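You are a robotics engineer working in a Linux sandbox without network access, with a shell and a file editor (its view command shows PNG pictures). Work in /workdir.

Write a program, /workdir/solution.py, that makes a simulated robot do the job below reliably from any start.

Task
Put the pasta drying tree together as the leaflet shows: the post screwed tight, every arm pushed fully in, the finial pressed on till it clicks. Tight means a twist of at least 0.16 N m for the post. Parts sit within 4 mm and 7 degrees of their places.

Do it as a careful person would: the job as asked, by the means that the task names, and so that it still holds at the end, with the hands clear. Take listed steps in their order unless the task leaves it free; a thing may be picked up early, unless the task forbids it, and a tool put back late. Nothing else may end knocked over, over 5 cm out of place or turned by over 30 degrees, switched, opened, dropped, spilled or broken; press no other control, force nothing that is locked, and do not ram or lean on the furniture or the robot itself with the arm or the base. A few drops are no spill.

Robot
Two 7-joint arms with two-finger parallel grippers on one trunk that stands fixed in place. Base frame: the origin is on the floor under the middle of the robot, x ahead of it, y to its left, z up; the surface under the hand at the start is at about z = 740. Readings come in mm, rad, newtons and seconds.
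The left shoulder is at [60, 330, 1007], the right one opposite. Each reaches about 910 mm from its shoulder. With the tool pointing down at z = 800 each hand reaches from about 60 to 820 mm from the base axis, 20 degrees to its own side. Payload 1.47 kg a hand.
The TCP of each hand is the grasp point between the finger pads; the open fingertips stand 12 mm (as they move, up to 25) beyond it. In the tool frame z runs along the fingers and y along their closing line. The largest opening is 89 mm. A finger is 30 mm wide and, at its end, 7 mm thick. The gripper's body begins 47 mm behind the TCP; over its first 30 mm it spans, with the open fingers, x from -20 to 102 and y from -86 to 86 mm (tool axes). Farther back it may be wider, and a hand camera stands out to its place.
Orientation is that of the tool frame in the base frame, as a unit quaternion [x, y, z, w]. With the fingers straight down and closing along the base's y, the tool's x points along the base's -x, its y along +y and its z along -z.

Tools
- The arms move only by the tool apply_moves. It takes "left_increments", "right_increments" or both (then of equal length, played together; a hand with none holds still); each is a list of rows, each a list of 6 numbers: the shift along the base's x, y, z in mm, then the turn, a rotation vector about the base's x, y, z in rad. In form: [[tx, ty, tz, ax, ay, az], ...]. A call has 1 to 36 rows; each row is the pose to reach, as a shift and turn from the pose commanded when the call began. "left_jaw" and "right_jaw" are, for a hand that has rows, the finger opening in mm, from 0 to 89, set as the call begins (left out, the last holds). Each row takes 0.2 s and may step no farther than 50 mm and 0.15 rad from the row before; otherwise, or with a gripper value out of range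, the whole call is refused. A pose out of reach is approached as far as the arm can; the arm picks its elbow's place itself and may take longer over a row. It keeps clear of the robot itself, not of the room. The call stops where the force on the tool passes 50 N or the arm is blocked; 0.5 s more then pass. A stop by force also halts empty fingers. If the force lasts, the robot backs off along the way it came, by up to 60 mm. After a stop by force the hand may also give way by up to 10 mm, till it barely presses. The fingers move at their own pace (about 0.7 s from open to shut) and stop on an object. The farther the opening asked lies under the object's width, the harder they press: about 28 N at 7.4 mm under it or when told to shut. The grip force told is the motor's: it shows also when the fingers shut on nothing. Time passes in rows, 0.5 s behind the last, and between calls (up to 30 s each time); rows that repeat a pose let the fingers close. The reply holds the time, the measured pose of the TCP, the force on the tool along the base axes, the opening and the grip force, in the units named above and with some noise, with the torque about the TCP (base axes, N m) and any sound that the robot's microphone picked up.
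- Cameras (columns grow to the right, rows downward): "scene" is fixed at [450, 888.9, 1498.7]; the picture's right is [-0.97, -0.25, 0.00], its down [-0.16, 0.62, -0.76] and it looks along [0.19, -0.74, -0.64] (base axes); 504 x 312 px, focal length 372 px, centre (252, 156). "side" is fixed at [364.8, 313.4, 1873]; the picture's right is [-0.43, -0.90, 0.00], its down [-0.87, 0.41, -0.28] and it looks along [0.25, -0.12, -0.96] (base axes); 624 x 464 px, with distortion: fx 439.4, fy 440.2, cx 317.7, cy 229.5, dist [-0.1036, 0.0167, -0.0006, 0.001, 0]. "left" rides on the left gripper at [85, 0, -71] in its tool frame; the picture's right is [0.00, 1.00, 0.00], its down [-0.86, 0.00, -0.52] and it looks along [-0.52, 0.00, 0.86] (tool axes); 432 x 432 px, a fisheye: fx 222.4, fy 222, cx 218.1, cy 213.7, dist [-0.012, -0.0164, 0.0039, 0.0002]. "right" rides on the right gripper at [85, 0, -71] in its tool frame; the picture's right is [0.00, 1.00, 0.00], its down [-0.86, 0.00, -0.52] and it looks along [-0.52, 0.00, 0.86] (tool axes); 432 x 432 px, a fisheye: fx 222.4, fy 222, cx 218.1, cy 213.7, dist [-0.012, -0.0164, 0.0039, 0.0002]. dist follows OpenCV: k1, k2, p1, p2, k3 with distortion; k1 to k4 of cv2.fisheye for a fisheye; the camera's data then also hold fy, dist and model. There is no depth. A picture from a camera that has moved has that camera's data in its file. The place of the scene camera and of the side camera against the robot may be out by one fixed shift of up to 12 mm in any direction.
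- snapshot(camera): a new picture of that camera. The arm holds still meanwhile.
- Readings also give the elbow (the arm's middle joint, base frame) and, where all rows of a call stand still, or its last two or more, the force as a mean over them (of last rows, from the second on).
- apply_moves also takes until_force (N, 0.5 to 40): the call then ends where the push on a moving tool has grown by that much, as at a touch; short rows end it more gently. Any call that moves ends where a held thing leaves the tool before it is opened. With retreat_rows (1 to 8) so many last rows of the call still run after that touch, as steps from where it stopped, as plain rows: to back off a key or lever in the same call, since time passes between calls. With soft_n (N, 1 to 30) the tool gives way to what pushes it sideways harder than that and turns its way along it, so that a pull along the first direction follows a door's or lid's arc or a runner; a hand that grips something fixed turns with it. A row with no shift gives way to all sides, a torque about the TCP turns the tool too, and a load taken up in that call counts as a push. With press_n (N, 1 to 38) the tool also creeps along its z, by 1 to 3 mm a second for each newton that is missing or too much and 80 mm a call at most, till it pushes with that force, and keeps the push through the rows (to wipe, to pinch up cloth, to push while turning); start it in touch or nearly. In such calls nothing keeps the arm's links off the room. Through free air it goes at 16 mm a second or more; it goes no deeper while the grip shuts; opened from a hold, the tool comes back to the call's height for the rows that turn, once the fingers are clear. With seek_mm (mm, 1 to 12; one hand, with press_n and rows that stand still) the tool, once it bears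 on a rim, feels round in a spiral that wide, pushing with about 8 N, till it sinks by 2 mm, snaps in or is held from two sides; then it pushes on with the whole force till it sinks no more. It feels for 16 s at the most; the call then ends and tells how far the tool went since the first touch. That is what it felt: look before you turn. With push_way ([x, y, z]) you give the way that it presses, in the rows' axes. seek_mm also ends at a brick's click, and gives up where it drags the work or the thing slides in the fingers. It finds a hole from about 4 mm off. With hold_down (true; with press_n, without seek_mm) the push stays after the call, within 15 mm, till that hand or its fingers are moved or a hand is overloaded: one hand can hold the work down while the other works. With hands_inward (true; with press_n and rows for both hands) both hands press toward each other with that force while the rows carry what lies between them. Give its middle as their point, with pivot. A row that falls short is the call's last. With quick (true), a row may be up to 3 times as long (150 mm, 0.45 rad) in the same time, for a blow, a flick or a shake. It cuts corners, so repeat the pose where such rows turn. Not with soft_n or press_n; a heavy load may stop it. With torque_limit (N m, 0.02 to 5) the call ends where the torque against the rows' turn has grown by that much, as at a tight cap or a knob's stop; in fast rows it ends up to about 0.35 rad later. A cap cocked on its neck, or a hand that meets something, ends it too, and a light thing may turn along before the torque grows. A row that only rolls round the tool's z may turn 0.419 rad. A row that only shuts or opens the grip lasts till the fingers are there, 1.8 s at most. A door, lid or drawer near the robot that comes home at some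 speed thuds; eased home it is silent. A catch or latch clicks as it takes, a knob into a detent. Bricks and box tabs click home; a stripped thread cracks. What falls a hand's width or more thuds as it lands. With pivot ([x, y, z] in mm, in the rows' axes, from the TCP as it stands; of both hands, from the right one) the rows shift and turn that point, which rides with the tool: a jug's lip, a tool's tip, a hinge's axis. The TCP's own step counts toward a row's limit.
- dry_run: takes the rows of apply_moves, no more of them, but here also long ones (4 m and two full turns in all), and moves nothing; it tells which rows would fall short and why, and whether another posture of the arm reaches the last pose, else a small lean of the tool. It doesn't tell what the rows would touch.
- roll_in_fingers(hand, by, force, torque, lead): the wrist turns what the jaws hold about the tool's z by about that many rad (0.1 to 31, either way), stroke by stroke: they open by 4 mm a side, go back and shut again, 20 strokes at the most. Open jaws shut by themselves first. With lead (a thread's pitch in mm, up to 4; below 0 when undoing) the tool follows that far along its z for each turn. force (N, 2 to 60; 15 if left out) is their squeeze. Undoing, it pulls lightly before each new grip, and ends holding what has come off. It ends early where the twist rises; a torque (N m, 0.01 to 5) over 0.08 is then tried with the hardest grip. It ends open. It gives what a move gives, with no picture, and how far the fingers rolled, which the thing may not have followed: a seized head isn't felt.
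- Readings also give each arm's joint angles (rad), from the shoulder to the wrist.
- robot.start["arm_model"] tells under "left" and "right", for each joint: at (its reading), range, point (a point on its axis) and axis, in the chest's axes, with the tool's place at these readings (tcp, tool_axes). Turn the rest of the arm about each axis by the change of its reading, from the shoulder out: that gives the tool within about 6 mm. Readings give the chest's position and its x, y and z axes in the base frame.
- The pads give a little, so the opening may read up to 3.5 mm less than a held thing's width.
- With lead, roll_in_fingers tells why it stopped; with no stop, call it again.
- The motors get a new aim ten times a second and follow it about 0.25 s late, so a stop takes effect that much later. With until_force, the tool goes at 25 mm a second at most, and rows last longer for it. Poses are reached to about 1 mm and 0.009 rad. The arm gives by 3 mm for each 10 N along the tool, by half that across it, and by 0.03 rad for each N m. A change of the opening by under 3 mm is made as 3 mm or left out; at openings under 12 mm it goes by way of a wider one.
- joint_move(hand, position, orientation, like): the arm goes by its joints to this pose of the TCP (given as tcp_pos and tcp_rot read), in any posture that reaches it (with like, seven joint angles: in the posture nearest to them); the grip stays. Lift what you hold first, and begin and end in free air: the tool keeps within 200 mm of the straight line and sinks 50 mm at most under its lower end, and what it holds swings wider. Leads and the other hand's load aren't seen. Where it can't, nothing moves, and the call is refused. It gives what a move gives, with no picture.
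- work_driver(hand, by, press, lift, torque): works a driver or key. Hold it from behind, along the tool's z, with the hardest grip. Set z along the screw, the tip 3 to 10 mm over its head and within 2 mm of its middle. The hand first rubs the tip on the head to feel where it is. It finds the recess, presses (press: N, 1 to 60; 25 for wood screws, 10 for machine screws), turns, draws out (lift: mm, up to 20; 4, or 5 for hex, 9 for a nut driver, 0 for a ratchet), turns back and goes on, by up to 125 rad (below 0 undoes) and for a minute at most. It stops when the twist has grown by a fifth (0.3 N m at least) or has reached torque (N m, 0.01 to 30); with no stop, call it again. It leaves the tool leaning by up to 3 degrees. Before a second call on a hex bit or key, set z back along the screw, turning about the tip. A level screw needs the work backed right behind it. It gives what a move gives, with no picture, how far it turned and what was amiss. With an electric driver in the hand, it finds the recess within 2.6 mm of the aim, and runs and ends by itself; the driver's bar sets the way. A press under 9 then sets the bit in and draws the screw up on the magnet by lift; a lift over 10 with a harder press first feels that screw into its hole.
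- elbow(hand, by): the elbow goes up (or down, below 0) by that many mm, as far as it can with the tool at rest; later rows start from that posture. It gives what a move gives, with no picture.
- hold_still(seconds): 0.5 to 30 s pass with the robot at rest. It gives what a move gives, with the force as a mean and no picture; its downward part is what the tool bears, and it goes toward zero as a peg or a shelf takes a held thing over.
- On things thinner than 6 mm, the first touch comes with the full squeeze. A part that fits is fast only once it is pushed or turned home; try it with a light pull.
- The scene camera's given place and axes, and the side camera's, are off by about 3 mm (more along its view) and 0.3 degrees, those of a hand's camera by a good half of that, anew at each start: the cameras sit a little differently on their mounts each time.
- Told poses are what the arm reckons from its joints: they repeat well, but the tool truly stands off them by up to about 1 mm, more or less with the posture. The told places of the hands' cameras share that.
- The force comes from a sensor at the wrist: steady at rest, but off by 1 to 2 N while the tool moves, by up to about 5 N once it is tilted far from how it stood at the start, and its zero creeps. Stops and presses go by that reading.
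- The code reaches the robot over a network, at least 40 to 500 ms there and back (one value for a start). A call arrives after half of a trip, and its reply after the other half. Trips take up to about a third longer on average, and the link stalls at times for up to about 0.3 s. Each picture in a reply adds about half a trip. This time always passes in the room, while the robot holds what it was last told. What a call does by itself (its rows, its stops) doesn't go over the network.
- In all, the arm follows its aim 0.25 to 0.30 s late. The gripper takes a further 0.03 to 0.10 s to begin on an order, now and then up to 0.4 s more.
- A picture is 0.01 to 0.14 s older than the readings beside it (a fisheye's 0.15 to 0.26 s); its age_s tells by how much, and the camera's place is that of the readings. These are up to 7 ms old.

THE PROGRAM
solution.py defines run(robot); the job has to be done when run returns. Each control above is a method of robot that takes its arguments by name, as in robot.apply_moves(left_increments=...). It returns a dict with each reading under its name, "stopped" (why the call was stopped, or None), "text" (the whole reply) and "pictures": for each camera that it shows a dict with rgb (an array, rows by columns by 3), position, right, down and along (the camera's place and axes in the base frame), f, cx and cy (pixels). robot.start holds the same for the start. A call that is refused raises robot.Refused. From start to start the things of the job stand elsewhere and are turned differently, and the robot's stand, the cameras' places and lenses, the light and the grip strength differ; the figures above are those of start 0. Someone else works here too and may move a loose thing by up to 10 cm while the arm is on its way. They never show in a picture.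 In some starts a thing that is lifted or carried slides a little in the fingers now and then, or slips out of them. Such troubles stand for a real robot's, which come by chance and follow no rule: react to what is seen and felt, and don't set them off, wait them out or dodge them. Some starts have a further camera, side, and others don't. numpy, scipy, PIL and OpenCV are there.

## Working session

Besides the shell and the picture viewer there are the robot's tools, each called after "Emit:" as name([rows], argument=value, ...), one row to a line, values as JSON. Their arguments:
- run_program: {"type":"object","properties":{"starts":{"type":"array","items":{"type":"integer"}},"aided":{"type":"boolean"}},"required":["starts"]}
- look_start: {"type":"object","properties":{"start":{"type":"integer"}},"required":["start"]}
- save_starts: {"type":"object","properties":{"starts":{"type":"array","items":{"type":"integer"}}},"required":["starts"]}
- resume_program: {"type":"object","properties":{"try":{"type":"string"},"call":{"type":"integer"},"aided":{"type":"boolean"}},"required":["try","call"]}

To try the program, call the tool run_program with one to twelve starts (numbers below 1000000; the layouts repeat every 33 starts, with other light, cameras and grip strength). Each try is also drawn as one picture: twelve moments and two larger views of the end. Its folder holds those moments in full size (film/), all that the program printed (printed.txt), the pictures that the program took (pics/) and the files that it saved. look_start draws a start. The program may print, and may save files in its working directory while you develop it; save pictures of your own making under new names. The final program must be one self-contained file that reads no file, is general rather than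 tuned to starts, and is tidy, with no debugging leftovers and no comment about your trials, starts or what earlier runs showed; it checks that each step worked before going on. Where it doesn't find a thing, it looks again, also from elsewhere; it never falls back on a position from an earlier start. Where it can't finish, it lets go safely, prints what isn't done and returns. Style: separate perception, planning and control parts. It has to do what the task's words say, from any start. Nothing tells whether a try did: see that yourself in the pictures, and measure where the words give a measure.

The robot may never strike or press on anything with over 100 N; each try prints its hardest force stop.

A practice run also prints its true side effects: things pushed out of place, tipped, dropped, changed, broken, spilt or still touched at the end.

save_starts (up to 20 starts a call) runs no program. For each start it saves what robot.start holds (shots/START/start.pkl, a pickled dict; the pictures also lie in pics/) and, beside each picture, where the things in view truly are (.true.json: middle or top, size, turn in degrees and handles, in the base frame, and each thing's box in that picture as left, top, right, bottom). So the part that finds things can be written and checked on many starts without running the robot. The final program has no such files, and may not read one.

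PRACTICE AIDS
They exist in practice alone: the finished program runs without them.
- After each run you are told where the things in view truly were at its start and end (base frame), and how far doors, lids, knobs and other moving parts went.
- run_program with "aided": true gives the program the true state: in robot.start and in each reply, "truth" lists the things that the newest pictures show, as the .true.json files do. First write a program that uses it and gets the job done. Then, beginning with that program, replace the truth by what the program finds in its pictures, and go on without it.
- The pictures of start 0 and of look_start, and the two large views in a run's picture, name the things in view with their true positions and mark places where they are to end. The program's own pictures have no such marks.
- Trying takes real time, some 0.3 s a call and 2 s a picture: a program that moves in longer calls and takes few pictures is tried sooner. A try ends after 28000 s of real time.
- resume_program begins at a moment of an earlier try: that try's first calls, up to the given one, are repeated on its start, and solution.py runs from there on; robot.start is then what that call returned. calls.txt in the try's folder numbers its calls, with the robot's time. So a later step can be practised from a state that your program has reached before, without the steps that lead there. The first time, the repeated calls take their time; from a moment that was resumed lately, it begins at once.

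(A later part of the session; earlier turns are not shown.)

```bash
cd /workdir; cat src/e_task.py
```

```text
# =============================================================================
# The job
# =============================================================================

TIGHT, TIGHTENING = 0.22, 0.34      # N m: the least twist to accept, and the twist to go for
WHOLE_THREAD = 2 * np.pi * (THREAD_TURNS + 0.3)
VIEWPOINTS = np.array([(600, 430, 1150), (600, -430, 1150), (650, 120, 1230), (650, -120, 1230),
                       (330, 60, 1230), (330, 500, 1100), (330, -500, 1100)], float)
STANDING_OUT = (2.3, 3.0, 3.5)      # how far an arm may stand out before it is given a first, second and third push
GOLDEN_ANGLE = np.pi * (3 - np.sqrt(5))


class Job:
    """The leaflet's steps in their order: post, head, arms from low to high, finial."""

    def __init__(self, robot):
        readings = dict(robot.start)
        self.robot, self.world = robot, World()
        self.hands = left, right = [Hand(robot, side, readings) for side in SIDES]
        left.other, right.other = right, left
        self.eyes = Eyes(robot, self.hands, self.world)
        self.planner = Planner(self.world)
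        self.room_known = self.tight = self.clicked = self.checked = False
        self.to_turn = WHOLE_THREAD     # what the post still has to be turned, at the most
        self.proud = []                 # fitted arms that stand out and are to be pushed
        self.stuck = []                 # those that still stand out after their last push
        self.pushes = Counter()
        self.station = None

    # ---- the order of work --------------------------------------------------

    def steps_left(self):
        world = self.world
        arms = len(world.fitted_arms())
        steps = [("the post is not on the base", self.stand_post, world.post.state == "fitted"),
                 ("the post is not screwed tight", self.screw_post, self.tight),
                 ("the head is not on the post", self.fit_head, world.head.state == "fitted"),
                 ("an arm is not pushed fully in", self.push_arm, not self.proud),
                 (f"only {arms} of {len(world.arms)} arms are in", self.fit_arm, arms == len(world.arms)),
                 ("the arms have not been looked over", self.look_over, self.checked),
                 ("the finial is not on the head", self.fit_finial, world.finial.state == "fitted"),
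                 ("the finial has not clicked", self.press_finial, self.clicked)]
        return [(lack, step) for lack, step, done in steps if not done]

    def work(self):
        in_a_row = in_all = 0
        while self.steps_left() and in_a_row < 10 and in_all < 40:
            try:
                if in_a_row or not self.room_known:
                    self.take_stock(put_down=in_a_row % 2 == 0)
                self.steps_left()[0][1]()
                in_a_row = 0
            except Setback as setback:
                print(f"Setback: {setback}.")
                if isinstance(setback, Slip):
                    self.world.catch(setback.part, setback.place)
                in_a_row, in_all = in_a_row + 1, in_all + 1

    def finish(self):
        """Leave nothing in the hands, take them away, and say how far the job got."""
        actions = Hand.withdraw, partial(self.put_down, for_good=True), self.park
        for action, _, hand in itertools.product(actions, range(2), self.hands):
            try:
                action(hand)
            except Setback as setback:
                print(f"While clearing up: {setback}.")
        lacks = [lack for lack, _ in self.steps_left()]
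        lacks += [f"arm {arm.hole + 1} does not go fully in" for arm in self.stuck if arm.state == "fitted"]
        print("Not done: " + "; ".join(lacks) + "." if lacks else "The tree is put together.")

    # ---- getting about and looking ------------------------------------------

    def travel(self, hand, joints):
        hand.withdraw()
        if not hand.other.stays and joints is not hand.lookout:
            self.park(hand.other)
        route = self.planner.travel(hand, joints)
        if route is None:
            raise Setback(f"the {hand.side} arm has no clear way")
        for posture in route:
            hand.go_by_joints(posture)

    def park(self, hand):
        hand.withdraw()
        if not hand.parked:
            self.travel(hand, hand.lookout)

    def go_to(self, hand, path, what):
        """Bring a hand to where a path begins."""
        if path is None:
            raise Setback(f"the {hand.side} hand has no way to {what}")
        self.travel(hand, path.first)

    def way_over_tree(self, height, tilts=(0.0,)):
        """The hand that comes down best on the tree to this height, and its path."""
        self.require(self.world.base)
        for hand in self.hands:
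            self.put_down(hand)
        ways = [(path.cost + 4 * tilt, hand, path) for hand in self.hands for tilt in tilts
                if (path := self.planner.way_from_above(hand, height, tilt=tilt))]
        if not ways:
            raise Setback("no hand gets over the tree")
        return min(ways, key=lambda way: way[0])[1:]

    def come_over_tree(self, hand, path):
        """Go to where a path down on the tree begins and centre there; returns where it then ends."""
        world, planned = self.world, self.world.base.pose.foot
        self.travel(hand, path.first)
        hand.set_jaw(62)
        view = self.eyes.hand_view(hand)
        self.eyes.follow(view, world.base)
        if world.head.state == "fitted":
            self.eyes.measure_head(view, [3 * X, 3 * Y])
        positions = path.positions + world.base.pose.foot - planned
        hand.move(path.rotation, positions[STAGE])
        hand.way_out = [hand.aim]
        return positions[GOAL]

    def take_stock(self, put_down):
        """Take the empty hands back and see where everything is, from more places if need be."""
        world, self.station = self.world, None
        for hand in self.hands:
            hand.withdraw()
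        for hand in sorted(self.hands, key=lambda hand: self.planner.travel(hand, hand.lookout) is None):
            if not hand.part:
                self.park(hand)
        if self.room_known:
            views = [self.eyes.hand_view(hand) for hand in self.hands]
        else:
            views, self.room_known = self.eyes.learn_room(), True
        self.eyes.confirm(views)
        lost = [part for part in world.kit if part.pose is None]
        if not any(self.eyes.search(views) for views in itertools.chain([views], self.further_views())):
            for part in world.kit:
                part.astray |= part.pose is None
        if world.fitted_arms() and world.base.pose is not None:
            self.eyes.measure_arms(views)
        for part in lost:
            if part.astray and part.pose is not None and part is not world.base and part.state == "loose":
                self.inspect(part)
        for hand in self.hands if put_down else ():
            self.put_down(hand)

    def look_from(self, *spots):
        """Views down from these spots, by a hand that gets to all of them; none if there is no such hand."""
        for hand in sorted(self.hands, key=lambda hand: (hand.stays, length(hand.arm.shoulder - spots[0]))):
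            if all(self.planner.way_to_view(hand, spot) for spot in spots):
                views = []
                for spot in spots:
                    self.go_to(hand, self.planner.way_to_view(hand, spot), "a viewpoint")
                    views.append(self.eyes.hand_view(hand))
                return views
        return []

    def further_views(self):
        for camera in ("scene", "side"):
            if camera in self.robot.start["pictures"]:
                yield [self.eyes.fixed_view(camera)]
        yield from filter(None, map(self.look_from, VIEWPOINTS))

    def inspect(self, part):
        """Look from two sides at a part that has gone astray, for it may lie on something."""
        across = Y if part.pose.upright else unit(np.cross(UP, part.pose.axis))
        for height in (190, 280, 460):
            over = at_height(part.middle, TABLE + height)
            if views := self.look_from(over + 0.29 * height * across, over - 0.29 * height * across):
                return self.eyes.triangulate(views, part)

    @staticmethod
    def require(part):
        if part.pose is None:
            raise Setback(f"the {part.shape.name} cannot be found")

    # ---- handling parts -----------------------------------------------------

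    def close_on(self, grasp, drag=None):
        """Come down on a loose part, measuring it on the way, and shut the jaws on it."""
        hand, part, hold, path = grasp.hand, grasp.part, grasp.hold, grasp.path
        self.planner.tries[hand, part, hold] += 1
        self.travel(hand, path.first)
        hand.set_jaw(hold.opening)
        for place in (STAGE, HOVER) if length(path.positions[HOVER] - hand.position) > 35 else (HOVER,):
            if place == HOVER:
                hand.advance(path.rotation, path.positions[HOVER])
            self.eyes.follow(self.eyes.hand_view(hand), part)
            path = self.planner.way_to_take(hand, part, hold, drag, only=path.index)
            if path is None or length(turn_vector(path.rotation @ hand.rotation.T)) > 0.4:
                raise Setback(f"the {part.shape.name} has to be taken in another way")
        hand.move(path.rotation, path.positions[HOVER])
        hand.way_out.append(hand.aim)
        goal = path.positions[GOAL]
        if hand.feel(goal, 4, (0, 4)) and length(hand.position - goal) > 3:
            part.doubted = True
            raise Setback(f"the fingers touched something on their way to the {part.shape.name}")
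        hand.grip(hold.width, part.shape.name)

    def take(self, grasp):
        hand, part = grasp.hand, grasp.part
        self.close_on(grasp)
        hand.in_hand = tip_first(part.shape, grasp.hold.centred(part.pose.seen_from(hand.rotation, hand.position)))
        hand.part, part.state, part.astray = part, "held", False
        hand.way_out[1:] = [(hand.aim[0], hand.aim[1] + 18 * UP)]
        hand.withdraw()

    @staticmethod
    def leave(hand, pose, state, path):
        """Open the jaws and go away from a part that has been put in its place."""
        hand.part.pose, hand.part.state = pose, state
        hand.way_out = [(hand.aim[0], hand.position + spot - path.positions[GOAL])
                        for spot in path.positions[:GOAL:-1]]
        hand.release()
        hand.withdraw()

    def put_down(self, hand, keep_clear=None, for_good=False):
        """Put what the hand carries in a free place."""
        if hand.part:
            keep_clear = keep_clear or self.tree_disc()
            path, pose = self.planner.way_to_rest(hand, hand.part, hand.in_hand, keep_clear, for_good)
            self.go_to(hand, path, f"a free place for the {hand.part.shape.name}")
            hand.advance(path.rotation, path.positions[HOVER])
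            hand.feel(path.positions[GOAL] - 6 * UP, 3, (0, 12))
            self.leave(hand, pose, "loose", path)

    def tree_disc(self):
        base = self.world.base.pose
        return [] if base is None else [at_height(base.foot, BASE.radius + 70)]

    def shift(self, parts, keep_clear):
        """Move one of these loose parts out of these discs (x, y, radius), to where it can be taken for fitting."""
        planner, hands = self.planner, [hand for hand in self.hands if not hand.part]
        for part in parts:
            if grasp := planner.grasp(part, "shift", hands,
                                      lambda hand, in_hand: planner.way_to_rest(hand, part, in_hand, keep_clear)[0]):
                self.take(grasp)
                return self.put_down(grasp.hand, keep_clear)
        raise Setback(f"the {parts[0].shape.name} is out of reach")

    def fetch(self, part, onward):
        """Get a part into a hand, held so that onward(hand, in_hand) finds a way; returns the hand."""
        self.require(part)
        for hand in self.hands:
            if hand.part is part and onward(hand, hand.in_hand):
                return hand
            self.put_down(hand)
        toppled = part.shape is FINIAL and not part.pose.upright        # it is stood up first, for a true hold
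        grasp = None if toppled else self.planner.grasp(part, "fit", self.hands, onward)
        if grasp is None:
            self.shift([part], self.tree_disc())
            grasp = self.planner.grasp(part, "fit", self.hands, onward)
        if grasp is None:
            raise Setback(f"the {part.shape.name} cannot be brought to its place")
        self.take(grasp)
        return grasp.hand

    def bring_over(self, part, height, depth):
        """Bring a part over a pin this long on the tree's axis; returns the hand and its path."""
        world = self.world

        def way(hand, in_hand):
            return self.planner.way_to_set(hand, part.shape, in_hand, Pose(world.on_axis(height), UP), depth)

        self.require(world.base)
        hand = self.fetch(part, way)
        path = way(hand, hand.in_hand)
        self.go_to(hand, path, "the top of the tree")
        self.eyes.follow(self.eyes.hand_view(hand), world.base)
        hand.move(*tool_pose(hand.in_hand, Pose(world.on_axis(hand.held_pose.foot[2]), UP), hand.aim[0][:, 1]))
        hand.way_out = [hand.aim]
        return hand, path

    def hover(self, hand, foot):
        """Hold the carried part upright with its foot here, and see how it sits; returns the view."""
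        hand.move(*tool_pose(hand.in_hand, Pose(foot, UP), hand.aim[0][:, 1]))
        view = self.eyes.hand_view(hand)
        self.eyes.measure_held(hand, view)
        return view

    @staticmethod
    def push_in(hand, seat, depth, force):
        """Slide the held part along its axis into a seat this deep; returns how far short it stops."""
        rotation, position = tool_pose(hand.in_hand, seat, hand.aim[0][:, 1])
        hand.move(rotation, position + max(hand.short_of(seat), depth + 4) * seat.axis)
        hand.feel(position - 8 * seat.axis, force, (0, 12), (depth + 4, depth + 13))
        return hand.short_of(seat)

    def find_pin(self, hand, height, depth, spacing, count):
        """Lower the held part over a pin, at spots ever farther from the measured one; tells whether it went on.

        A touch above the pin's top means that the part has slid down in the fingers; the search then starts over.
        """
        index = 0
        for _ in range(count):
            spot = self.world.on_axis(height) + spacing * np.sqrt(index) * level(GOLDEN_ANGLE * index)
            short = self.push_in(hand, Pose(spot, UP), depth, 4)
            if short < -3.5:
                raise Setback(f"the {hand.part.shape.name} has gone down beside its pin")
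            if short < depth - 4:
                self.world.place_tree(spot)
                return True
            index += 1
            if short > depth + 1.5:
                hand.in_hand, index = hand.in_hand.shifted((depth - short) * hand.in_hand.axis), 0
< truncated lines 303-420 >
...    twist = self.twist_post(hand)
            if twist >= TIGHT:
                print(f"The post is tight, at {twist:.2f} N m.")
                helper.withdraw()
                return
            hand.roll(turn_vector(start @ hand.rotation.T)[2])
        self.to_turn = WHOLE_THREAD
        raise Setback("the post does not get tight")

    def twist_post(self, hand):
        """Turn the post until it resists, then on in small steps; returns the twist that it bears."""
        slack, twist = hand.torque[2], 0.0
        self.grip_post(hand)
        for _ in range(14 if hand.roll(-0.8, step=0.04, torque_limit=TIGHT) else 0):
            hand.roll(-0.012)
            twist = hand.torque[2] - slack
            if twist >= TIGHTENING:
                break
        hand.release()
        return twist

    # ---- the head and the arms ----------------------------------------------

    def fit_head(self):
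        world = self.world
        hand, path = self.stack(world.head, SHOULDER, TENON_LENGTH)
        if abs(hand.held_pose.foot[2] - SHOULDER) > 3:
            hand.press(-UP, 12)
            self.eyes.measure_held(hand, self.eyes.hand_view(hand))
        if hand.held_pose.foot[2] - SHOULDER > 7:
            raise Setback("the head does not go all the way down")
        self.leave(hand, Pose(world.on_axis(SHOULDER), UP), "fitted", path)

    def fit_arm(self):
        """Fit an arm to the lowest empty hole, and look whether it is fully in."""
        world = self.world
        self.require(world.base)
        holes = sorted(set(range(len(world.arms))) - {arm.hole for arm in world.fitted_arms()})
        hand = self.fetch_arm(holes)
        arm, path = hand.part, self.face_hole(hand, hand.in_hand, holes[0])
        try:
            home = self.insert_arm(hand, holes[0])
        except Slip as slip:
            if length((slip.place - world.base.pose.foot)[:2]) < HEAD.radius - 5:
                self.note_in_hole(arm, holes[0])
            raise
        self.note_in_hole(arm, holes[0])
        self.leave(hand, arm.pose, "fitted", path)
        if arm.stands_out(self.see_arm(hand, arm)) < 8 and home:
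            self.proud.remove(arm)
        print(f"Arm {arm.hole + 1} is in its hole.")

    def note_in_hole(self, arm, hole):
        """An arm is in a hole, and counts as standing out until it is seen not to."""
        arm.state, arm.hole = "fitted", hole
        self.world.turn_head(self.world.hole_heading)
        self.proud.append(arm)

    def see_arm(self, hand, arm):
        """A fitted arm's pose as the hand's camera shows it, or as it should be if that is not clear."""
        view = self.eyes.hand_view(hand)
        pose = self.eyes.locate_arm(view, arm)
        if pose is None:
            self.check_there(view, arm)
        return pose or arm.pose

    def check_there(self, view, arm):
        if self.eyes.is_gone([view], arm):
            self.proud, self.pushes[arm] = [other for other in self.proud if other is not arm], 0
            arm.lose()
            raise Setback("an arm has not stayed in its hole")

    def fetch_arm(self, holes):
        """Get an arm into a hand and settle which hand holds the head; returns the hand with the arm."""
        world, planner = self.world, self.planner
        for _ in range(4):
            for hand in self.hands:
                if hand.part:
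                    self.station = planner.station(hand, hand.in_hand, holes)
                    if self.station:
                        return hand
                    self.put_down(hand)
            arms = [arm for arm in world.parts("loose") if arm.shape is DOWEL]
            if not arms:
                raise Setback("no further arm can be found")
            if station := self.station:
                hand = station.holder.other
                own = [arm for arm in arms if arm.middle[1] * np.sign(hand.arm.shoulder[1]) > 0]
                if grasp := self.best_arm(own, hand, lambda *held: planner.way_to_hole(*held, holes[0], station)):
                    self.take(grasp)
                    return hand
                self.leave_station()
            grasps = [grasp for hand in self.hands if (grasp := self.best_arm(arms, hand))]
            for grasp in sorted(grasps, key=lambda grasp: grasp.cost):
                if planner.station(grasp.hand, tip_first(DOWEL, grasp.hold.in_hand()), holes):
                    self.take(grasp)
                    break
            else:
                self.shift(arms, self.tree_disc())
        raise Setback("no arm can be brought to the head")

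    def best_arm(self, arms, hand, onward=None):
        grasps = [self.planner.grasp(arm, "fit", [hand], onward) for arm in arms]
        return min(filter(None, grasps), key=lambda grasp: grasp.cost, default=None)

    def leave_station(self):
        self.station = None
        for hand in self.hands:
            hand.withdraw()

    def face_hole(self, hand, in_hand, hole):
        """Bring the hand before the head, and have the other turn a hole toward it; returns the way in."""
        world, station, holder = self.world, self.station, hand.other
        path = self.planner.way_to_hole(hand, in_hand, hole, station)
        self.go_to(hand, path, "the head")
        if not holder.busy:
            hand.busy = True
            self.come_over_tree(holder, station.holder_path)
            if holder.feel(world.on_axis(holder_height(world)), 4):
                raise Setback("the fingers touched something on their way to the head")
            holder.busy = True
        if world.hole_heading is None:
            self.find_holes(hand)
        self.turn_head(wrap(station.heading - world.hole_heading - HOLE_ANGLES[hole]))
        return path

    def find_holes(self, hand):
        """Look at the bare head from the side, turning it if its holes do not show well."""
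        heading = self.station.heading
        hand.advance(hand.aim[0], hand.aim[1] - 110 * level(heading) + 25 * UP)
        for _ in range(4):
            view = self.eyes.hand_view(hand)
            self.eyes.measure_head(view, [2 * level(heading + np.pi / 2)])
            if self.eyes.measure_holes(view):
                return hand.withdraw()
            self.turn_head(1.2)
        raise Setback("the holes in the head cannot be made out")

    def turn_head(self, angle):
        """Turn the head on its tenon. The holder ends as it began, and presses the tree onto the table."""
        world, holder = self.world, self.station.holder
        holder.release()
        self.eyes.measure_head(self.eyes.hand_view(holder), [2 * X, 2 * Y])
        holder.move(self.station.holder_path.rotation, world.on_axis(holder_height(world)))
        top = holder.way_out[0][1][2]
        try:
            run_up = np.sign(angle) * min(abs(angle), holder.roll_room(-np.sign(angle)))
            holder.roll(-run_up)
            holder.grip(2 * HEAD.radius, "head")
            start = holder.rotation
            holder.roll(angle, step=0.2)
            if world.hole_heading is not None:
                world.turn_head(world.hole_heading + heading_of(holder.rotation[:, 0]) - heading_of(start[:, 0]))
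            if abs(angle - run_up) > 0.05:
                holder.release()
                holder.roll(run_up - angle)
                holder.grip(2 * HEAD.radius, "head")
        finally:
            holder.way_out = [(holder.aim[0], at_height(holder.position, top))]
        holder.shift(-2.5 * UP)

    def insert_arm(self, hand, hole):
        """Push the held arm into a hole; tells whether it went to the bottom.

        If it meets the rim it has slid in the fingers: it is measured anew, then tried higher and lower.
        """
        world, eyes = self.world, self.eyes

        def stand_off(gap):
            seat = world.arm_pose(hole)
            return tool_pose(hand.in_hand, seat.shifted((HOLE_DEPTH + gap) * seat.axis), hand.aim[0][:, 1])

        hand.advance(*stand_off(45))
        for attempt, pitch in enumerate((0, 0, -0.024, 0.024, -0.048, 0.048, -0.072)):
            if attempt < 2:
                hand.move(*stand_off(12), pace=0.4)
                view = eyes.hand_view(hand)
                eyes.measure_head(view, [2 * np.cross(UP, world.arm_pose(hole).axis)])
                eyes.measure_held_arm(hand, view, touched=attempt > 0)
                rise, measured = attempt * eyes.measure_hole(view, hole), hand.in_hand
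            hand.in_hand = measured.turned(pitch * Y, ARM_GRIP)
            seat = world.arm_pose(hole).shifted(rise * UP)
            slack = hand.other.torque[2]
            short = self.push_in(hand, seat, HOLE_DEPTH, 5)
            if short < HOLE_DEPTH - 6:
                short = self.ease_in(hand, hand.position - short * seat.axis, seat.axis, slack)
            if short < 10:
                return short < 4
            if short > HOLE_DEPTH - 6 and attempt == 0:
                hand.in_hand = hand.in_hand.shifted((HOLE_DEPTH - short) * hand.in_hand.axis)
            hand.way_out[1:] = [stand_off(12)]
        raise Setback("the arm does not go into its hole")

    @staticmethod
    def ease_in(hand, home, back, slack):
        """Press an arm home; returns how far the hand stays back from its place for that.

        An arm that binds sideways twists the head in the other hand, which then turns along.
        """
        for goes_left in (3, 2, 1, 0):
            hand.press(-back, 7)
            short, twist = (hand.position - home) @ back, hand.other.torque[2] - slack
            if short < 0 or abs(twist) < 0.045 or not goes_left:
                return short
            hand.other.roll(0.03 * np.sign(twist))

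    def push_arm(self):
        """Push home an arm that stands out, with shut fingers on its end, which rises as the arm goes in."""
        world, arm = self.world, self.proud[0]
        self.require(world.base)
        self.proud.remove(arm)
        self.pushes[arm] += 1
        self.checked = False
        if not (self.station and self.planner.way_to_hole(self.station.holder.other, PUSHING, arm.hole, self.station)):
            self.leave_station()
            stations = [self.planner.station(hand, PUSHING, [arm.hole]) for hand in self.hands]
            self.station = min(filter(None, stations), key=lambda station: station.cost, default=None)
        if self.station is None:
            raise Setback("the arm that stands out cannot be reached")
        hand = self.station.holder.other
        hand.set_jaw(0)
        path = self.face_hole(hand, PUSHING, arm.hole)
        world.turn_head(heading_of(self.see_arm(hand, arm).axis) - HOLE_ANGLES[arm.hole])
        seat = world.arm_pose(arm.hole)
        rotation, home = tool_pose(PUSHING, seat.shifted(-6 * UP), path.rotation[:, 1])
        back = unit(seat.axis - 0.4 * UP)
        hand.advance(rotation, home + 30 * back)
        slack = hand.other.torque[2]
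        if not hand.feel(home - 6 * back, 5, (0, 20)):
            raise Setback("the fingers have missed the end of the arm")
        self.ease_in(hand, home, back, slack)
        hand.way_out.append((rotation, home + 20 * back))
        hand.withdraw()

    def look_over(self):
        """See from above, and from as many sides as it takes, that every arm is still fully in."""
        self.require(self.world.base)
        self.leave_station()
        for hand in self.hands:
            self.put_down(hand)
            hand.set_jaw(0)
        measures, headings = {arm: [] for arm in self.world.fitted_arms()}, []
        while len(headings) < 4 and (unseen := [arm for arm in measures if not measures[arm]]):
            ways = [(path.cost, hand, path) for hand in self.hands
                    if (path := self.planner.way_to_survey(hand, unseen, headings))]
            if not ways:
                raise Setback("no hand gets over the tree to look at it")
            _, hand, path = min(ways, key=lambda way: way[0])
            self.travel(hand, path.first)
            headings.append(heading_of(path.rotation[:, 0]))
            self.survey(hand, measures)
        self.stuck, self.checked = [], True
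        for arm, pushes in ((arm, self.pushes[arm]) for arm in measures):
            protrusion = np.mean(measures[arm] or [STANDING_OUT[1]])        # unseen, it gets one push to be sure
            if protrusion > STANDING_OUT[min(pushes, 2)]:
                (self.proud if pushes < 3 else self.stuck).append(arm)

    def survey(self, hand, measures):
        """Add to each arm's measures how far it is seen to stand out."""
        hand.run(np.zeros((1, 6)))
        view = self.eyes.hand_view(hand)
        seen = self.eyes.survey(view)
        if not seen:
            self.eyes.follow(view, self.world.base)
        for arm in measures:
            if arm in seen:
                measures[arm].append(seen[arm])
            elif seen and not measures[arm]:
                self.check_there(view, arm)

    # ---- the finial ---------------------------------------------------------

    def fit_finial(self):
        self.leave_station()
        for hand in self.hands:
            hand.clicked = False
        hand, path = self.bring_over(self.world.finial, HEAD_TOP, PEG_LENGTH)
        self.find_peg(hand)
        self.press_till_click(hand, (10, 14, 18))
        self.leave(hand, Pose(self.world.on_axis(HEAD_TOP), UP), "fitted", path)

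    def find_peg(self, hand):
        """Set the finial on its peg, which is measured with the finial held beside it."""
        world = self.world
        for spacing in (0.4, 0.5, 0.7):
            beside = world.on_axis(HEAD_TOP + PEG_LENGTH + 20) - 45 * level(heading_of(hand.rotation[:, 0]))
            self.eyes.measure_head(self.hover(hand, beside), [3 * X, 3 * Y], above=140)
            if self.find_pin(hand, HEAD_TOP, PEG_LENGTH, spacing, 20):
                return
        raise Setback("the finial does not go onto its peg")

    def press_till_click(self, hand, forces):
        for force in forces:
            if not hand.clicked:
                hand.press(-UP, force)
        if hand.clicked:
            print("The finial has clicked.")
            self.clicked, self.checked = True, False

    def press_finial(self):
        """Press on the ball with shut fingers, harder than the grip could."""
        finial = self.world.finial
        hand, path = self.way_over_tree(HEAD_TOP + FINIAL.length + fingertip(0), (0.0, 0.15, 0.3))
        proud = self.touch_top(hand, self.come_over_tree(hand, path))
        if proud is None:
            finial.lose()
        elif proud > PEG_LENGTH - 2:
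            finial.state, finial.pose = "loose", finial.pose.shifted(proud * UP)
        if finial.state != "fitted":
            raise Setback("the finial is not on its peg")
        self.press_till_click(hand, (18, 25, 32, 38))
        hand.withdraw()
        if not self.clicked:
            raise Setback("the finial does not click")


def run(robot):
    job = Job(robot)
    try:
        job.work()
    finally:
        job.finish()
```

```bash
cd /workdir; sed -n 300,425p src/e_task.py
```

```text
            index += 1
            if short > depth + 1.5:
                hand.in_hand, index = hand.in_hand.shifted((depth - short) * hand.in_hand.axis), 0
            hand.shift(11 * UP)
        return False

    def stack(self, part, height, depth):
        """Set a part over a pin this long on the tree's axis; returns the hand and its path."""
        world = self.world
        hand, path = self.bring_over(part, height, depth)
        for spacing in (1.0, 1.3, 1.8):
            self.eyes.follow(self.hover(hand, world.on_axis(height + depth + 28)), world.base)
            if self.find_pin(hand, height, depth, spacing, 10):
                return hand, path
        raise Setback(f"the {part.shape.name} does not go onto its pin")

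    @staticmethod
    def touch_top(hand, goal):
        """Feel down with shut fingers; returns how far over the goal they touch, or None."""
        hand.set_jaw(0)
        return hand.position[2] - goal[2] if hand.feel(goal - 5 * UP, 3, (0, 18)) else None

    # ---- the base and the post ----------------------------------------------

    def place_base(self):
        """Slide the base by its stud to where both hands reach over it."""
        world = self.world
        for _ in range(5):
            self.require(world.base)
            site, blockers, usable = plan_site(world, np.array([hand.arm.shoulder for hand in self.hands]))
            drag = site - world.base.pose.foot
            if not usable:
                raise Setback("there is no place for the base that both hands reach")
            if length(drag) < 1:
                return
            for hand in self.hands:
                self.put_down(hand)
            if blockers:
                track = np.linspace(world.base.pose.foot, site, 8)
                self.shift(blockers, [at_height(spot, BASE.radius + 50) for spot in track])
                continue
            grasp = self.planner.grasp(world.base, "shift", self.hands, drag=drag)
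            if grasp is None:
                raise Setback("the base is out of reach")
            hand = grasp.hand
            self.close_on(grasp, drag)
            start = hand.position
            try:
                hand.move(hand.aim[0], hand.aim[1] + site - world.base.pose.foot, pace=0.3)
            finally:
                moved = hand.position - start
                hand.way_out = [(rotation, position + moved) for rotation, position in hand.way_out[:1]]
                world.place_tree(world.base.pose.foot + moved)
            hand.withdraw()
            self.eyes.follow(self.eyes.hand_view(hand), world.base)
        raise Setback("the base does not come to a good place")

    def stand_post(self):
        world = self.world
        self.place_base()
        hand, path = self.stack(world.post, BASE_TOP + THREAD_LENGTH, STUD_LENGTH - THREAD_LENGTH)
        self.leave(hand, Pose(world.on_axis(BASE_TOP + THREAD_LENGTH), UP), "fitted", path)
        self.to_turn = WHOLE_THREAD

    def screw_post(self):
        """Run the post down its thread, then tighten it while the other hand holds the base down."""
        world = self.world
        hand, path = self.way_over_tree(SHOULDER + 10)
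        goal = self.come_over_tree(hand, path)
        try:
            if hand.feel(goal, 5):
                raise Setback("the fingers touched something on their way to the post")
            self.run_down(hand)
            world.place_tree(hand.position)
            self.tighten(hand)
        finally:
            hand.way_out = [(hand.aim[0], at_height(hand.position, path.positions[STAGE, 2]))]
        hand.withdraw()
        hand.way_out = [hand.aim]
        proud = self.touch_top(hand, world.on_axis(SHOULDER + TENON_LENGTH + fingertip(0)))
        hand.withdraw()
        if proud is None or proud > THREAD_LENGTH / 2:
            self.to_turn = WHOLE_THREAD
            raise Setback("the post is not down on the base")
        self.tight = True

    def grip_post(self, hand):
        try:
            hand.grip(2 * POST.radius, "post")
        except Setback:
            if hand.opening < 15:
                self.world.post.lose()
            raise

    def run_down(self, hand):
        """Turn the post in long strokes. The base is free and turns along once the post is down."""
        while self.to_turn > 0:
            hand.roll(hand.roll_room(1))
            self.grip_post(hand)
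            hand.shift(-UP)
            stroke = hand.roll_room(-1)
            if hand.roll(-stroke):
                raise Setback("the post does not turn")
            self.to_turn -= stroke
            hand.release()

    def tighten(self, hand):
        helper = hand.other
        away = heading_of(hand.position - helper.arm.shoulder)
        hand.roll(np.clip((away + 0.3 - heading_of(hand.rotation[:, 0])) % (2 * np.pi), 0.9, hand.roll_room(1)))
        hand.busy = True
        path = self.planner.way_to_brace(helper)
        helper.set_jaw(0)
        self.go_to(helper, path, "the rim of the base")
        helper.advance(path.rotation, path.positions[HOVER])
        if not helper.feel(path.positions[GOAL] - 8 * UP, 3, (0, 10)):
            raise Setback("the base is not felt under the fingers")
        helper.press(-UP, 15, hold_down=True)
        for _ in range(9):
            start = hand.rotation
            twist = self.twist_post(hand)
            if twist >= TIGHT:
                print(f"The post is tight, at {twist:.2f} N m.")
                helper.withdraw()
                return
            hand.roll(turn_vector(start @ hand.rotation.T)[2])
```

```bash
cd /workdir; sed -n 1,380p src/b_perception.py
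```

```text
# =============================================================================
# Perception
# =============================================================================

class View:
    """One picture: its projection, its colour classes, and what is hidden in it."""

    def __init__(self, picture):
        left, _, right = np.linalg.svd(np.array([picture[key] for key in ("right", "down", "along")], float))
        self.axes = left @ right
        self.position = np.array(picture["position"], float)
        self.focal = np.array([picture["f"], picture.get("fy", picture["f"])])
        self.centre = np.array([picture["cx"], picture["cy"]]) - 0.5
        self.fisheye = picture.get("model") == "fisheye"
        self.dist = np.array(picture.get("dist", np.zeros(5)), float)
        rgb = picture["rgb"].astype(np.float32) + 2
        self.clear = np.ones(rgb.shape[:2], np.float32)
        if self.fisheye:
            rows, columns = np.indices(self.clear.shape)
            self.clear[np.hypot(columns - self.centre[0], rows - self.centre[1]) > 1.1 * self.focal[0]] = 0
        self.maps = self.colour_maps(rgb)

    @staticmethod
    def colour_maps(rgb):
        """Colour measures relative to the table, which is the greenest large thing in view."""
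        smooth = cv2.GaussianBlur(rgb, (0, 0), 0.7)
        tint = np.log(smooth[..., ::2] / smooth[..., 1:2])
        lit = (smooth[..., 1] > 35) & (smooth.max(-1) < 250)
        tints, greens = tint[lit][::5], smooth[lit][::5, 1]
        like = tints.sum(1) <= np.percentile(tints.sum(1), 15)
        for _ in range(4):
            table = np.median(tints[like], 0)
            distance = length(tints - table)
            like = distance <= max(0.08, distance.min())
        table_green = np.median(greens[like])
        red, blue = np.moveaxis(tint - table, -1, 0)
        light = np.log(smooth[..., 1] / table_green)
        warm = red - blue
        dark = ramp(warm, 0.4, 0.6) * ramp(light, -0.3, -0.6) * ramp(red, 0.25, 0.4)
        ground = ramp(warm, 0.28, 0.14) * ramp(red, 0.13, 0.07)
        maps = {
            "pale": ramp(warm, 0.14, 0.28) * ramp(red, 0.07, 0.15) * ramp(light, -1.3, -0.9) * (1 - dark),
            "dark": dark,
            "around pale": ground,
            "around dark": 1 - dark,
            "table": ground * ramp(blue, 0.16, 0.09),
            "white": ramp(light, 0.15, 0.35) * ramp(warm, 0.2, 0.1) * ramp(red, 0.02, 0.08),
            "pale edge": (rgb[..., 0] - rgb[..., 2] * np.exp(table[0] - table[1])) / table_green,
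            "bright edge": rgb @ (1, 1, -1.4 * np.exp(table[0] - table[1])) / table_green,
            "dark edge": (rgb[..., 0] * np.exp(-table[0]) - 1.8 * rgb[..., 1]) / table_green,
            "gloom": -rgb.mean(-1) / table_green,
            "shade": -np.log(rgb.mean(-1) + 4),
        }
        return {name: image.astype(np.float32) for name, image in maps.items()}

    def project(self, points):
        x, y, z = np.moveaxis((points - self.position) @ self.axes.T, -1, 0)
        k = self.dist
        if self.fisheye:
            off = np.hypot(x, y) + 1e-9
            angle = np.minimum(np.arctan2(off, z), 1.5)
            a2 = angle * angle
            scale = angle * (1 + a2 * (k[0] + a2 * (k[1] + a2 * (k[2] + a2 * k[3])))) / off
            x, y = x * scale, y * scale
        else:
            x, y = x / np.maximum(z, 1), y / np.maximum(z, 1)
            r2 = np.minimum(x * x + y * y, 1.5)
            scale = 1 + r2 * (k[0] + r2 * (k[1] + r2 * k[4]))
            x, y = (x * scale + 2 * k[2] * x * y + k[3] * (r2 + 2 * x * x),
                    y * scale + 2 * k[3] * x * y + k[2] * (r2 + 2 * y * y))
        return np.stack([x, y], -1) * self.focal + self.centre

    def read(self, name, pixels):
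        """A colour measure at these pixels, and whether each of them is in sight."""
        flat = pixels.reshape(-1, 2).astype(np.float32)
        grid = np.resize(flat, (len(flat) // 1024 + 1, 1024, 2))
        value, clear = (cv2.remap(image, grid, None, cv2.INTER_LINEAR).ravel()[:len(flat)]
                        for image in (self.maps[name], self.clear))
        return value.reshape(pixels.shape[:-1]), clear.reshape(pixels.shape[:-1]) > 0.99

    def pixel_size(self, points):
        return length(points - self.position) / self.focal[0]

    def hide_balls(self, balls):
        distances = length(balls[:, :3] - self.position)
        ahead = (balls[:, :3] - self.position) @ self.axes[2] > 0
        for ball, distance in zip(balls[ahead], distances[ahead]):
            if distance > ball[3]:
                radius = self.focal[0] * np.arcsin(ball[3] / distance) + 2
                cv2.circle(self.clear, tuple(int(v) for v in self.project(ball[:3])), int(radius), 0, -1)

    def masked(self, layers):
        """The same view with more of it hidden. layers: (convex piece, whether to hide it), from back to front."""
        clear = np.ones_like(self.clear)
        for cloud, hide in layers:
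            if ((cloud - self.position) @ self.axes[2]).max() > 0:
                loop = np.round(self.project(self.outline(cloud))).astype(np.int32)
                cv2.fillPoly(clear, [loop], float(not hide))
                if hide:
                    cv2.polylines(clear, [loop], True, 0, 2)
        view = copy.copy(self)
        view.clear = self.clear * clear
        return view

    def outline(self, cloud):
        """Points on the contour of a convex piece, in order and about three pixels apart."""
        rays = unit(cloud - self.position)
        middle = unit(rays.mean(0))
        local = rays @ frame(middle, self.axes[1])
        flat = local[:, :2] / np.maximum(local[:, 2:], 0.05)
        hull = cv2.convexHull(flat.astype(np.float32), returnPoints=False)[:, 0]
        hull = np.append(hull, hull[0])
        run = np.append(0, np.cumsum(length(np.diff(rays[hull], axis=0)))) * self.focal[0]
        stops = np.linspace(0, run[-1], max(24, int(run[-1] / 3)), endpoint=False)
        return np.column_stack([np.interp(stops, run, column) for column in cloud[hull].T])

    def normals(self, loop):
        """The pixels of a closed contour and its outward normals in the picture."""
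        pixels = self.project(loop)
        along = unit(np.roll(pixels, -1, 0) - np.roll(pixels, 1, 0))
        normals = along[:, ::-1] * (1, -1)
        return pixels, normals * np.sign(np.sum(normals * (pixels - pixels.mean(0))))

    def contour(self, clouds):
        """Points and normals of the common contour of several convex pieces."""
        loops = [self.outline(cloud) for cloud in clouds]
        polygons = [self.project(loop).astype(np.float32) for loop in loops]
        points, normals = [], []
        for index, loop in enumerate(loops):
            pixels, outward = self.normals(loop)
            free = [all(cv2.pointPolygonTest(polygon, tuple(pixel), False) < 0
                        for other, polygon in enumerate(polygons) if other != index)
                    for pixel in pixels + 1.5 * outward]
            points.append(loop[free])
            normals.append(outward[free])
        return np.vstack(points), np.vstack(normals)

    def edges(self, name, points, normals, reach, least):
        """How far along each normal a measure drops; whether it does; whether that is in sight."""
        steps = np.arange(-reach - 2.5, reach + 2.6, 0.5)
        pixels = self.project(points)
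        along = normals[:, None, ::-1] * (1, -1)
        line = pixels[:, None] + steps[:, None] * normals[:, None]
        value, clear = self.read(name, np.stack([line - along, line, line + along]))
        value, clear = value.mean(0), clear.all(0)
        drop = value[:, 3:-7] - value[:, 7:-3]
        usable = clear[:, :-10] & clear[:, 5:-5] & clear[:, 10:]
        best = np.argmax(drop * usable * np.exp(-0.5 * (steps[5:-5] / reach) ** 2), 1)
        rows = np.arange(len(points))
        window = best[:, None] + np.arange(11)
        slope = np.maximum(-np.diff(value[rows[:, None], window]), 0) ** 2 + 1e-12
        offsets = (slope * (steps[window[:, 1:]] - 0.25)).sum(1) / slope.sum(1)
        in_sight = usable[:, usable.shape[1] // 2]
        return offsets, in_sight & usable[rows, best] & (drop[rows, best] > least), in_sight


def freedom(shifts=(), turns=()):
    """The ways in which a fit may move a thing: vectors as long as the spread expected."""
    return np.array([np.append(v, np.zeros(3)) for v in shifts] + [np.append(np.zeros(3), v) for v in turns])


def align(views, contour, pivot, ways, measure, least=0.06, reaches=(7, 4, 2.5, 2.5), swell=0.7):
    """Move a contour onto the edges in the views; blur may swell or shrink it by some pixels.

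    contour(view, rotation, shift) gives its points and normals after a rigid move.
    Returns the move, and the share of the contour in sight that then lies on edges.
    """
    amounts = np.zeros(len(ways) + 1)

    def move():
        step = amounts[:-1] @ ways
        rotation = turn(step[3:])
        return rotation, pivot + step[:3] - rotation @ pivot

    for reach in reaches:
        slopes, errors, in_sight = [], [], 0
        for view in views:
            points, normals = contour(view, *move())
            offsets, found, seen = view.edges(measure, points, normals, reach, least)
            in_sight += seen.sum()
            points, normals = points[found], normals[found]
            drift = ways[:, None, :3] + np.cross(ways[:, None, 3:], points - pivot)
            flow = (view.project(points + 1e-3 * drift) - view.project(points)) / 1e-3
            slopes.append(np.column_stack([(flow * normals).sum(-1).T, np.full(len(points), swell)]))
            errors.append(offsets[found] - swell * amounts[-1])
        slopes, errors = np.vstack(slopes), np.concatenate(errors)
        step = np.zeros(len(amounts))
        for scale in np.geomspace(reach, max(0.5, reach / 6), 8):
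            weights = 0.5 / (1 + ((errors - slopes @ step) / scale) ** 2) ** 2
            step = np.linalg.solve(slopes.T * weights @ slopes + np.eye(len(amounts)),
                                   slopes.T * weights @ errors - amounts)
        amounts += step
    agreeing = (np.abs(errors - slopes @ step) < 1.2).sum()
    return *move(), agreeing / in_sight if agreeing >= 10 else 0.0


def fit_part(views, shape, pose, ways, pivot=None, span=(-np.inf, np.inf)):
    """A part's pose refined on its outline within a span of its length, and the share that bears it out."""
    def contour(view, *move):
        moved = pose.moved(*move)
        points, normals = view.contour(shape.clouds(moved))
        along = (points - moved.foot) @ moved.axis
        within = (along > span[0]) & (along < span[1])
        return points[within], normals[within]

    pivot = pose.point(shape.length / 2) if pivot is None else pivot
    reach = np.clip(7 / min(view.pixel_size(pivot) for view in views), 7, 14)
    rotation, shift, share = align(views, contour, pivot, ways, shape.colour + " edge",
                                   reaches=(reach, 0.6 * reach, 3.5, 2.5, 2.5))
    return pose.moved(rotation, shift), share


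def right_way_round(views, shape, pose):
    """How clearly a lying part's pin shows at its top and not at its foot, from -1 to 1."""
    if pose.upright or shape.body == shape.length:
        return 0.0
    out = np.linspace(3, shape.length - shape.body - 2, 6)
    points, votes = pose.point(np.array([shape.body + out, -out])), []
    for view in views:
        view = view.masked((cloud, True) for cloud in shape.clouds(pose)[:-1])
        colour, seen = view.read(shape.colour, view.project(points))
        votes.append(((2 * colour - 1) * seen).sum(1) / (seen.sum(1) + 0.5) @ (0.5, -0.5))
    return np.mean(votes)


def fit_resting(views, shape, pose):
    """Refine a part that keeps its height and its slope, trying it turned round too; gives a score of up to 2."""
    poses, fits = [pose], []
    if shape is FINIAL and not pose.upright:
        poses += [pose.turned(angle * UP, shape.length / 2) for angle in np.radians(np.arange(30, 360, 30))]
    elif shape is not DOWEL and not pose.upright:
        poses += [pose.reversed(span) for span in sorted({shape.body, shape.length})]
    for pose in poses:
        pose, share = fit_part(views, shape, pose, freedom([10 * X, 10 * Y], [] if pose.upright else [0.15 * UP]))
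        fits.append((share + match(views, shape, pose.point(shape.length / 2)[None], pose.axis[None])[0], share, pose))
    return max(fits, key=lambda fit: fit[0] + 0.03 * (fit is fits[0]) + 0.2 * right_way_round(views, shape, fit[2]))


def fit_in_space(views, shape, pose):
    """Refine a part whose height and slope are in doubt from two views; gives the share that bears it out too."""
    fits, middle = [], pose.point(shape.length / 2)
    ray = middle - views[0].position
    slopes = [] if pose.upright else [0.1 * UP, 0.12 * unit(np.cross(UP, pose.axis))]
    for height in TABLE + shape.radius + np.arange(0, 40, 7) if slopes else [middle[2]]:
        start = pose.shifted(ray * (height - middle[2]) / ray[2])
        fits.append(fit_part(views, shape, start, freedom(8 * np.eye(3), slopes)))
    pose, share = max(fits, key=lambda fit: fit[1])
    middle = pose.point(shape.length / 2)
    for height, lying in RESTING[shape]:
        off, slope = abs(middle[2] - height), abs(pose.axis[2])
        if lying != pose.upright and (off < 2.5 and slope < 0.04 if lying else off < 7):
            axis = level(heading_of(pose.axis)) if lying else UP
            pose = Pose(at_height(middle, height) - shape.length / 2 * axis, axis)
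    return pose, share


def find_camera_place(pictures):
    """Where a hand's camera sits in the tool frame: its told place, set right by the fingers' outline.

    pictures: (picture, tool rotation, tool position, opening) of an empty, wide open hand.
    """
    views, clouds = [], {}
    told = np.mean([rotation.T @ (picture["position"] - position) for picture, rotation, position, _ in pictures], 0)
    for picture, rotation, _, opening in pictures:
        view = View(picture)
        view.position, view.axes = told, view.axes @ rotation
        tip, inner = fingertip(opening) - 0.5, opening / 2 + 0.35       # the edges are rounded
        corners = np.array(list(itertools.product((-FINGER_WIDTH / 2, FINGER_WIDTH / 2),
                                                  (inner, inner + FINGER_THICKNESS), (tip - 30, tip))))
        views.append(view)
        clouds[view] = [corners, corners * (1, -1, 1)]

    def contour(view, _, shift):
        points, normals = view.contour([cloud + shift for cloud in clouds[view]])
        keep = points[:, 2] - shift[2] > np.where(points[:, 0] - shift[0] < 0, -8, 6)
        return points[keep], normals[keep]

    _, shift, share = align(views, contour, np.zeros(3), freedom(3 * np.eye(3)), "gloom", 0.1,
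                            reaches=(12, 8, 4, 2.5, 2.5), swell=0)
    return told - shift if share > 0.3 else told


def match(views, shape, middles, axes):
    """How well the colours bear out a part at each of many poses: 1 at best."""
    slender = shape.length > 3 * shape.radius
    half = shape.length / 2
    stations = np.linspace(-half + 5, half - 5, 8) if slender else np.zeros(1)
    angles = np.linspace(0, np.pi, 5 if slender else 9)[1:-1]
    total, weight, most = 0.0, 1e-6, 0.0
    for view in views:
        sight = unit(middles - view.position)
        across = unit(np.cross(axes, sight))
        ahead, cap = np.cross(sight, across), np.cross(axes, across)
        cap *= np.sign((cap * ahead).sum(-1, keepdims=True))
        rim, outward, depth = [], [], []
        for station, side in itertools.product(stations, (-1, 1)):
            radius = shape.radius_at(half + station)
            rim.append(middles + station * axes + side * radius * across)
            outward.append(side * across)
            depth.append(min(radius, 9))
        for angle, end in itertools.product(angles, (-1, 1)):
            radius = shape.radius_at(half + end * (half - 5))
            rim.append(middles + end * (half - 2) * axes
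                       + radius * (np.cos(angle) * across + end * np.sin(angle) * cap))
            outward.append(np.cos(angle) * across + end * np.sin(angle) * ahead)
            depth.append(min(radius, 9))
        rim, outward = np.array(rim), np.array(outward)
        gap = 4 + 1.5 * view.pixel_size(middles)[:, None]
        inner, inner_seen = view.read(shape.colour, view.project(rim - np.array(depth)[:, None, None] * outward))
        outer, outer_seen = view.read("around " + shape.colour, view.project(rim + gap * outward))
        score = ((inner * inner_seen).sum(0) / (inner_seen.sum(0) + 0.3)
                 * (outer * outer_seen).sum(0) / (outer_seen.sum(0) + 0.3))
        seen = (inner_seen & outer_seen).mean(0)
        total, weight, most = total + score * seen ** 2, weight + seen ** 2, np.maximum(most, seen)
    return total / weight * ramp(most, 0.2, 0.55)


def search(views, shape, spots, height, lying, count=1):
    """The best poses, with their scores, of a part whose middle is at this height over one of the spots."""
    middles = np.column_stack([spots, np.full(len(spots), height)])
    coloured = np.zeros(len(middles), bool)
    for view in views:
        value, seen = view.read(shape.colour, view.project(middles))
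        coloured |= seen & (value > 0.5)
    headings = np.radians(np.arange(0, 180 if shape is DOWEL else 360, 6.0)) if lying else np.zeros(1)
    middles = middles[coloured]

    def scores(points, turns):
        return match(views, shape, points, level(turns) if lying else np.tile(UP, (len(points), 1)))

    found = []
    if len(middles):
        rough = np.array([scores(middles, np.full(len(middles), heading)) for heading in headings])
        best, best_heading = rough.max(0), headings[rough.argmax(0)]
        nudges = np.array(list(itertools.product((-3, -1.5, 0, 1.5, 3), (-3, -1.5, 0, 1.5, 3), (0,),
                                                 (-0.06, -0.03, 0, 0.03, 0.06) if lying else (0,))))
        while len(found) < count + 2 and best.max() > 0.15:
            index = best.argmax()
            points, turns = middles[index] + nudges[:, :3], best_heading[index] + nudges[:, 3]
            fine = scores(points, turns)
            pick = np.argmax(fine - 0.002 * length(nudges))
            axis = level(turns[pick]) if lying else UP
            found.append((float(fine[pick]), Pose(points[pick] - shape.length / 2 * axis, axis)))
            offsets = middles - points[pick]
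            along = np.clip(offsets @ axis, -shape.length / 2, shape.length / 2)
            best[length(offsets - along[:, None] * axis) < shape.radius + 8] = 0
    return sorted(found, key=lambda item: -item[0])[:count]


def grid(x_range, y_range, step):
    return np.stack(np.meshgrid(np.arange(*x_range, step), np.arange(*y_range, step), indexing="ij"), -1)


def spots_around(point, radius):
    return point[:2] + grid((-radius, radius + 1), (-radius, radius + 1), 5.0).reshape(-1, 2)


def find_parts(views, shape, spots, height, lying, count=1):
    """Poses of a part, best first, with a score; its middle is at this height over one of the spots."""
    fits = [fit_resting(views, shape, pose)
            for score, pose in search(views, shape, spots, height, lying, count) if score > 0.4]
    return sorted([(score, pose) for score, share, pose in fits if share > 0.35], key=lambda item: -item[0])


def find_table_edges(views):
    """The table's front edge and the wall behind it, as x at y = 0, and their common slope dx/dy."""
    spots = grid((200, 1300), (-360, 361), 6.0)
    points = np.concatenate([spots, np.full(spots.shape[:2] + (1,), TABLE)], -1)
    votes = seen_by = 0
    for view in views:
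        value, seen = view.read("table", view.project(points))
        votes, seen_by = votes + value * seen, seen_by + seen
    bare = cv2.blur((votes / np.maximum(seen_by, 1)).astype(np.float32), (1, 3)) > 0.45
    seen = cv2.erode((seen_by > 0).astype(np.uint8), np.ones((7, 1))) > 0
    rises = np.diff(bare.astype(int), axis=0) * seen[1:]
    edges = []
    for slope in np.linspace(-0.15, 0.15, 31):
        bins = np.round((spots[1:, :, 0] - 3 - slope * spots[1:, :, 1]) / 6).astype(int)
        counts = np.convolve(np.bincount(bins.ravel(), rises.ravel()), (0.7, 1, 0.7), "same")
        xs = 6.0 * np.arange(len(counts))
```

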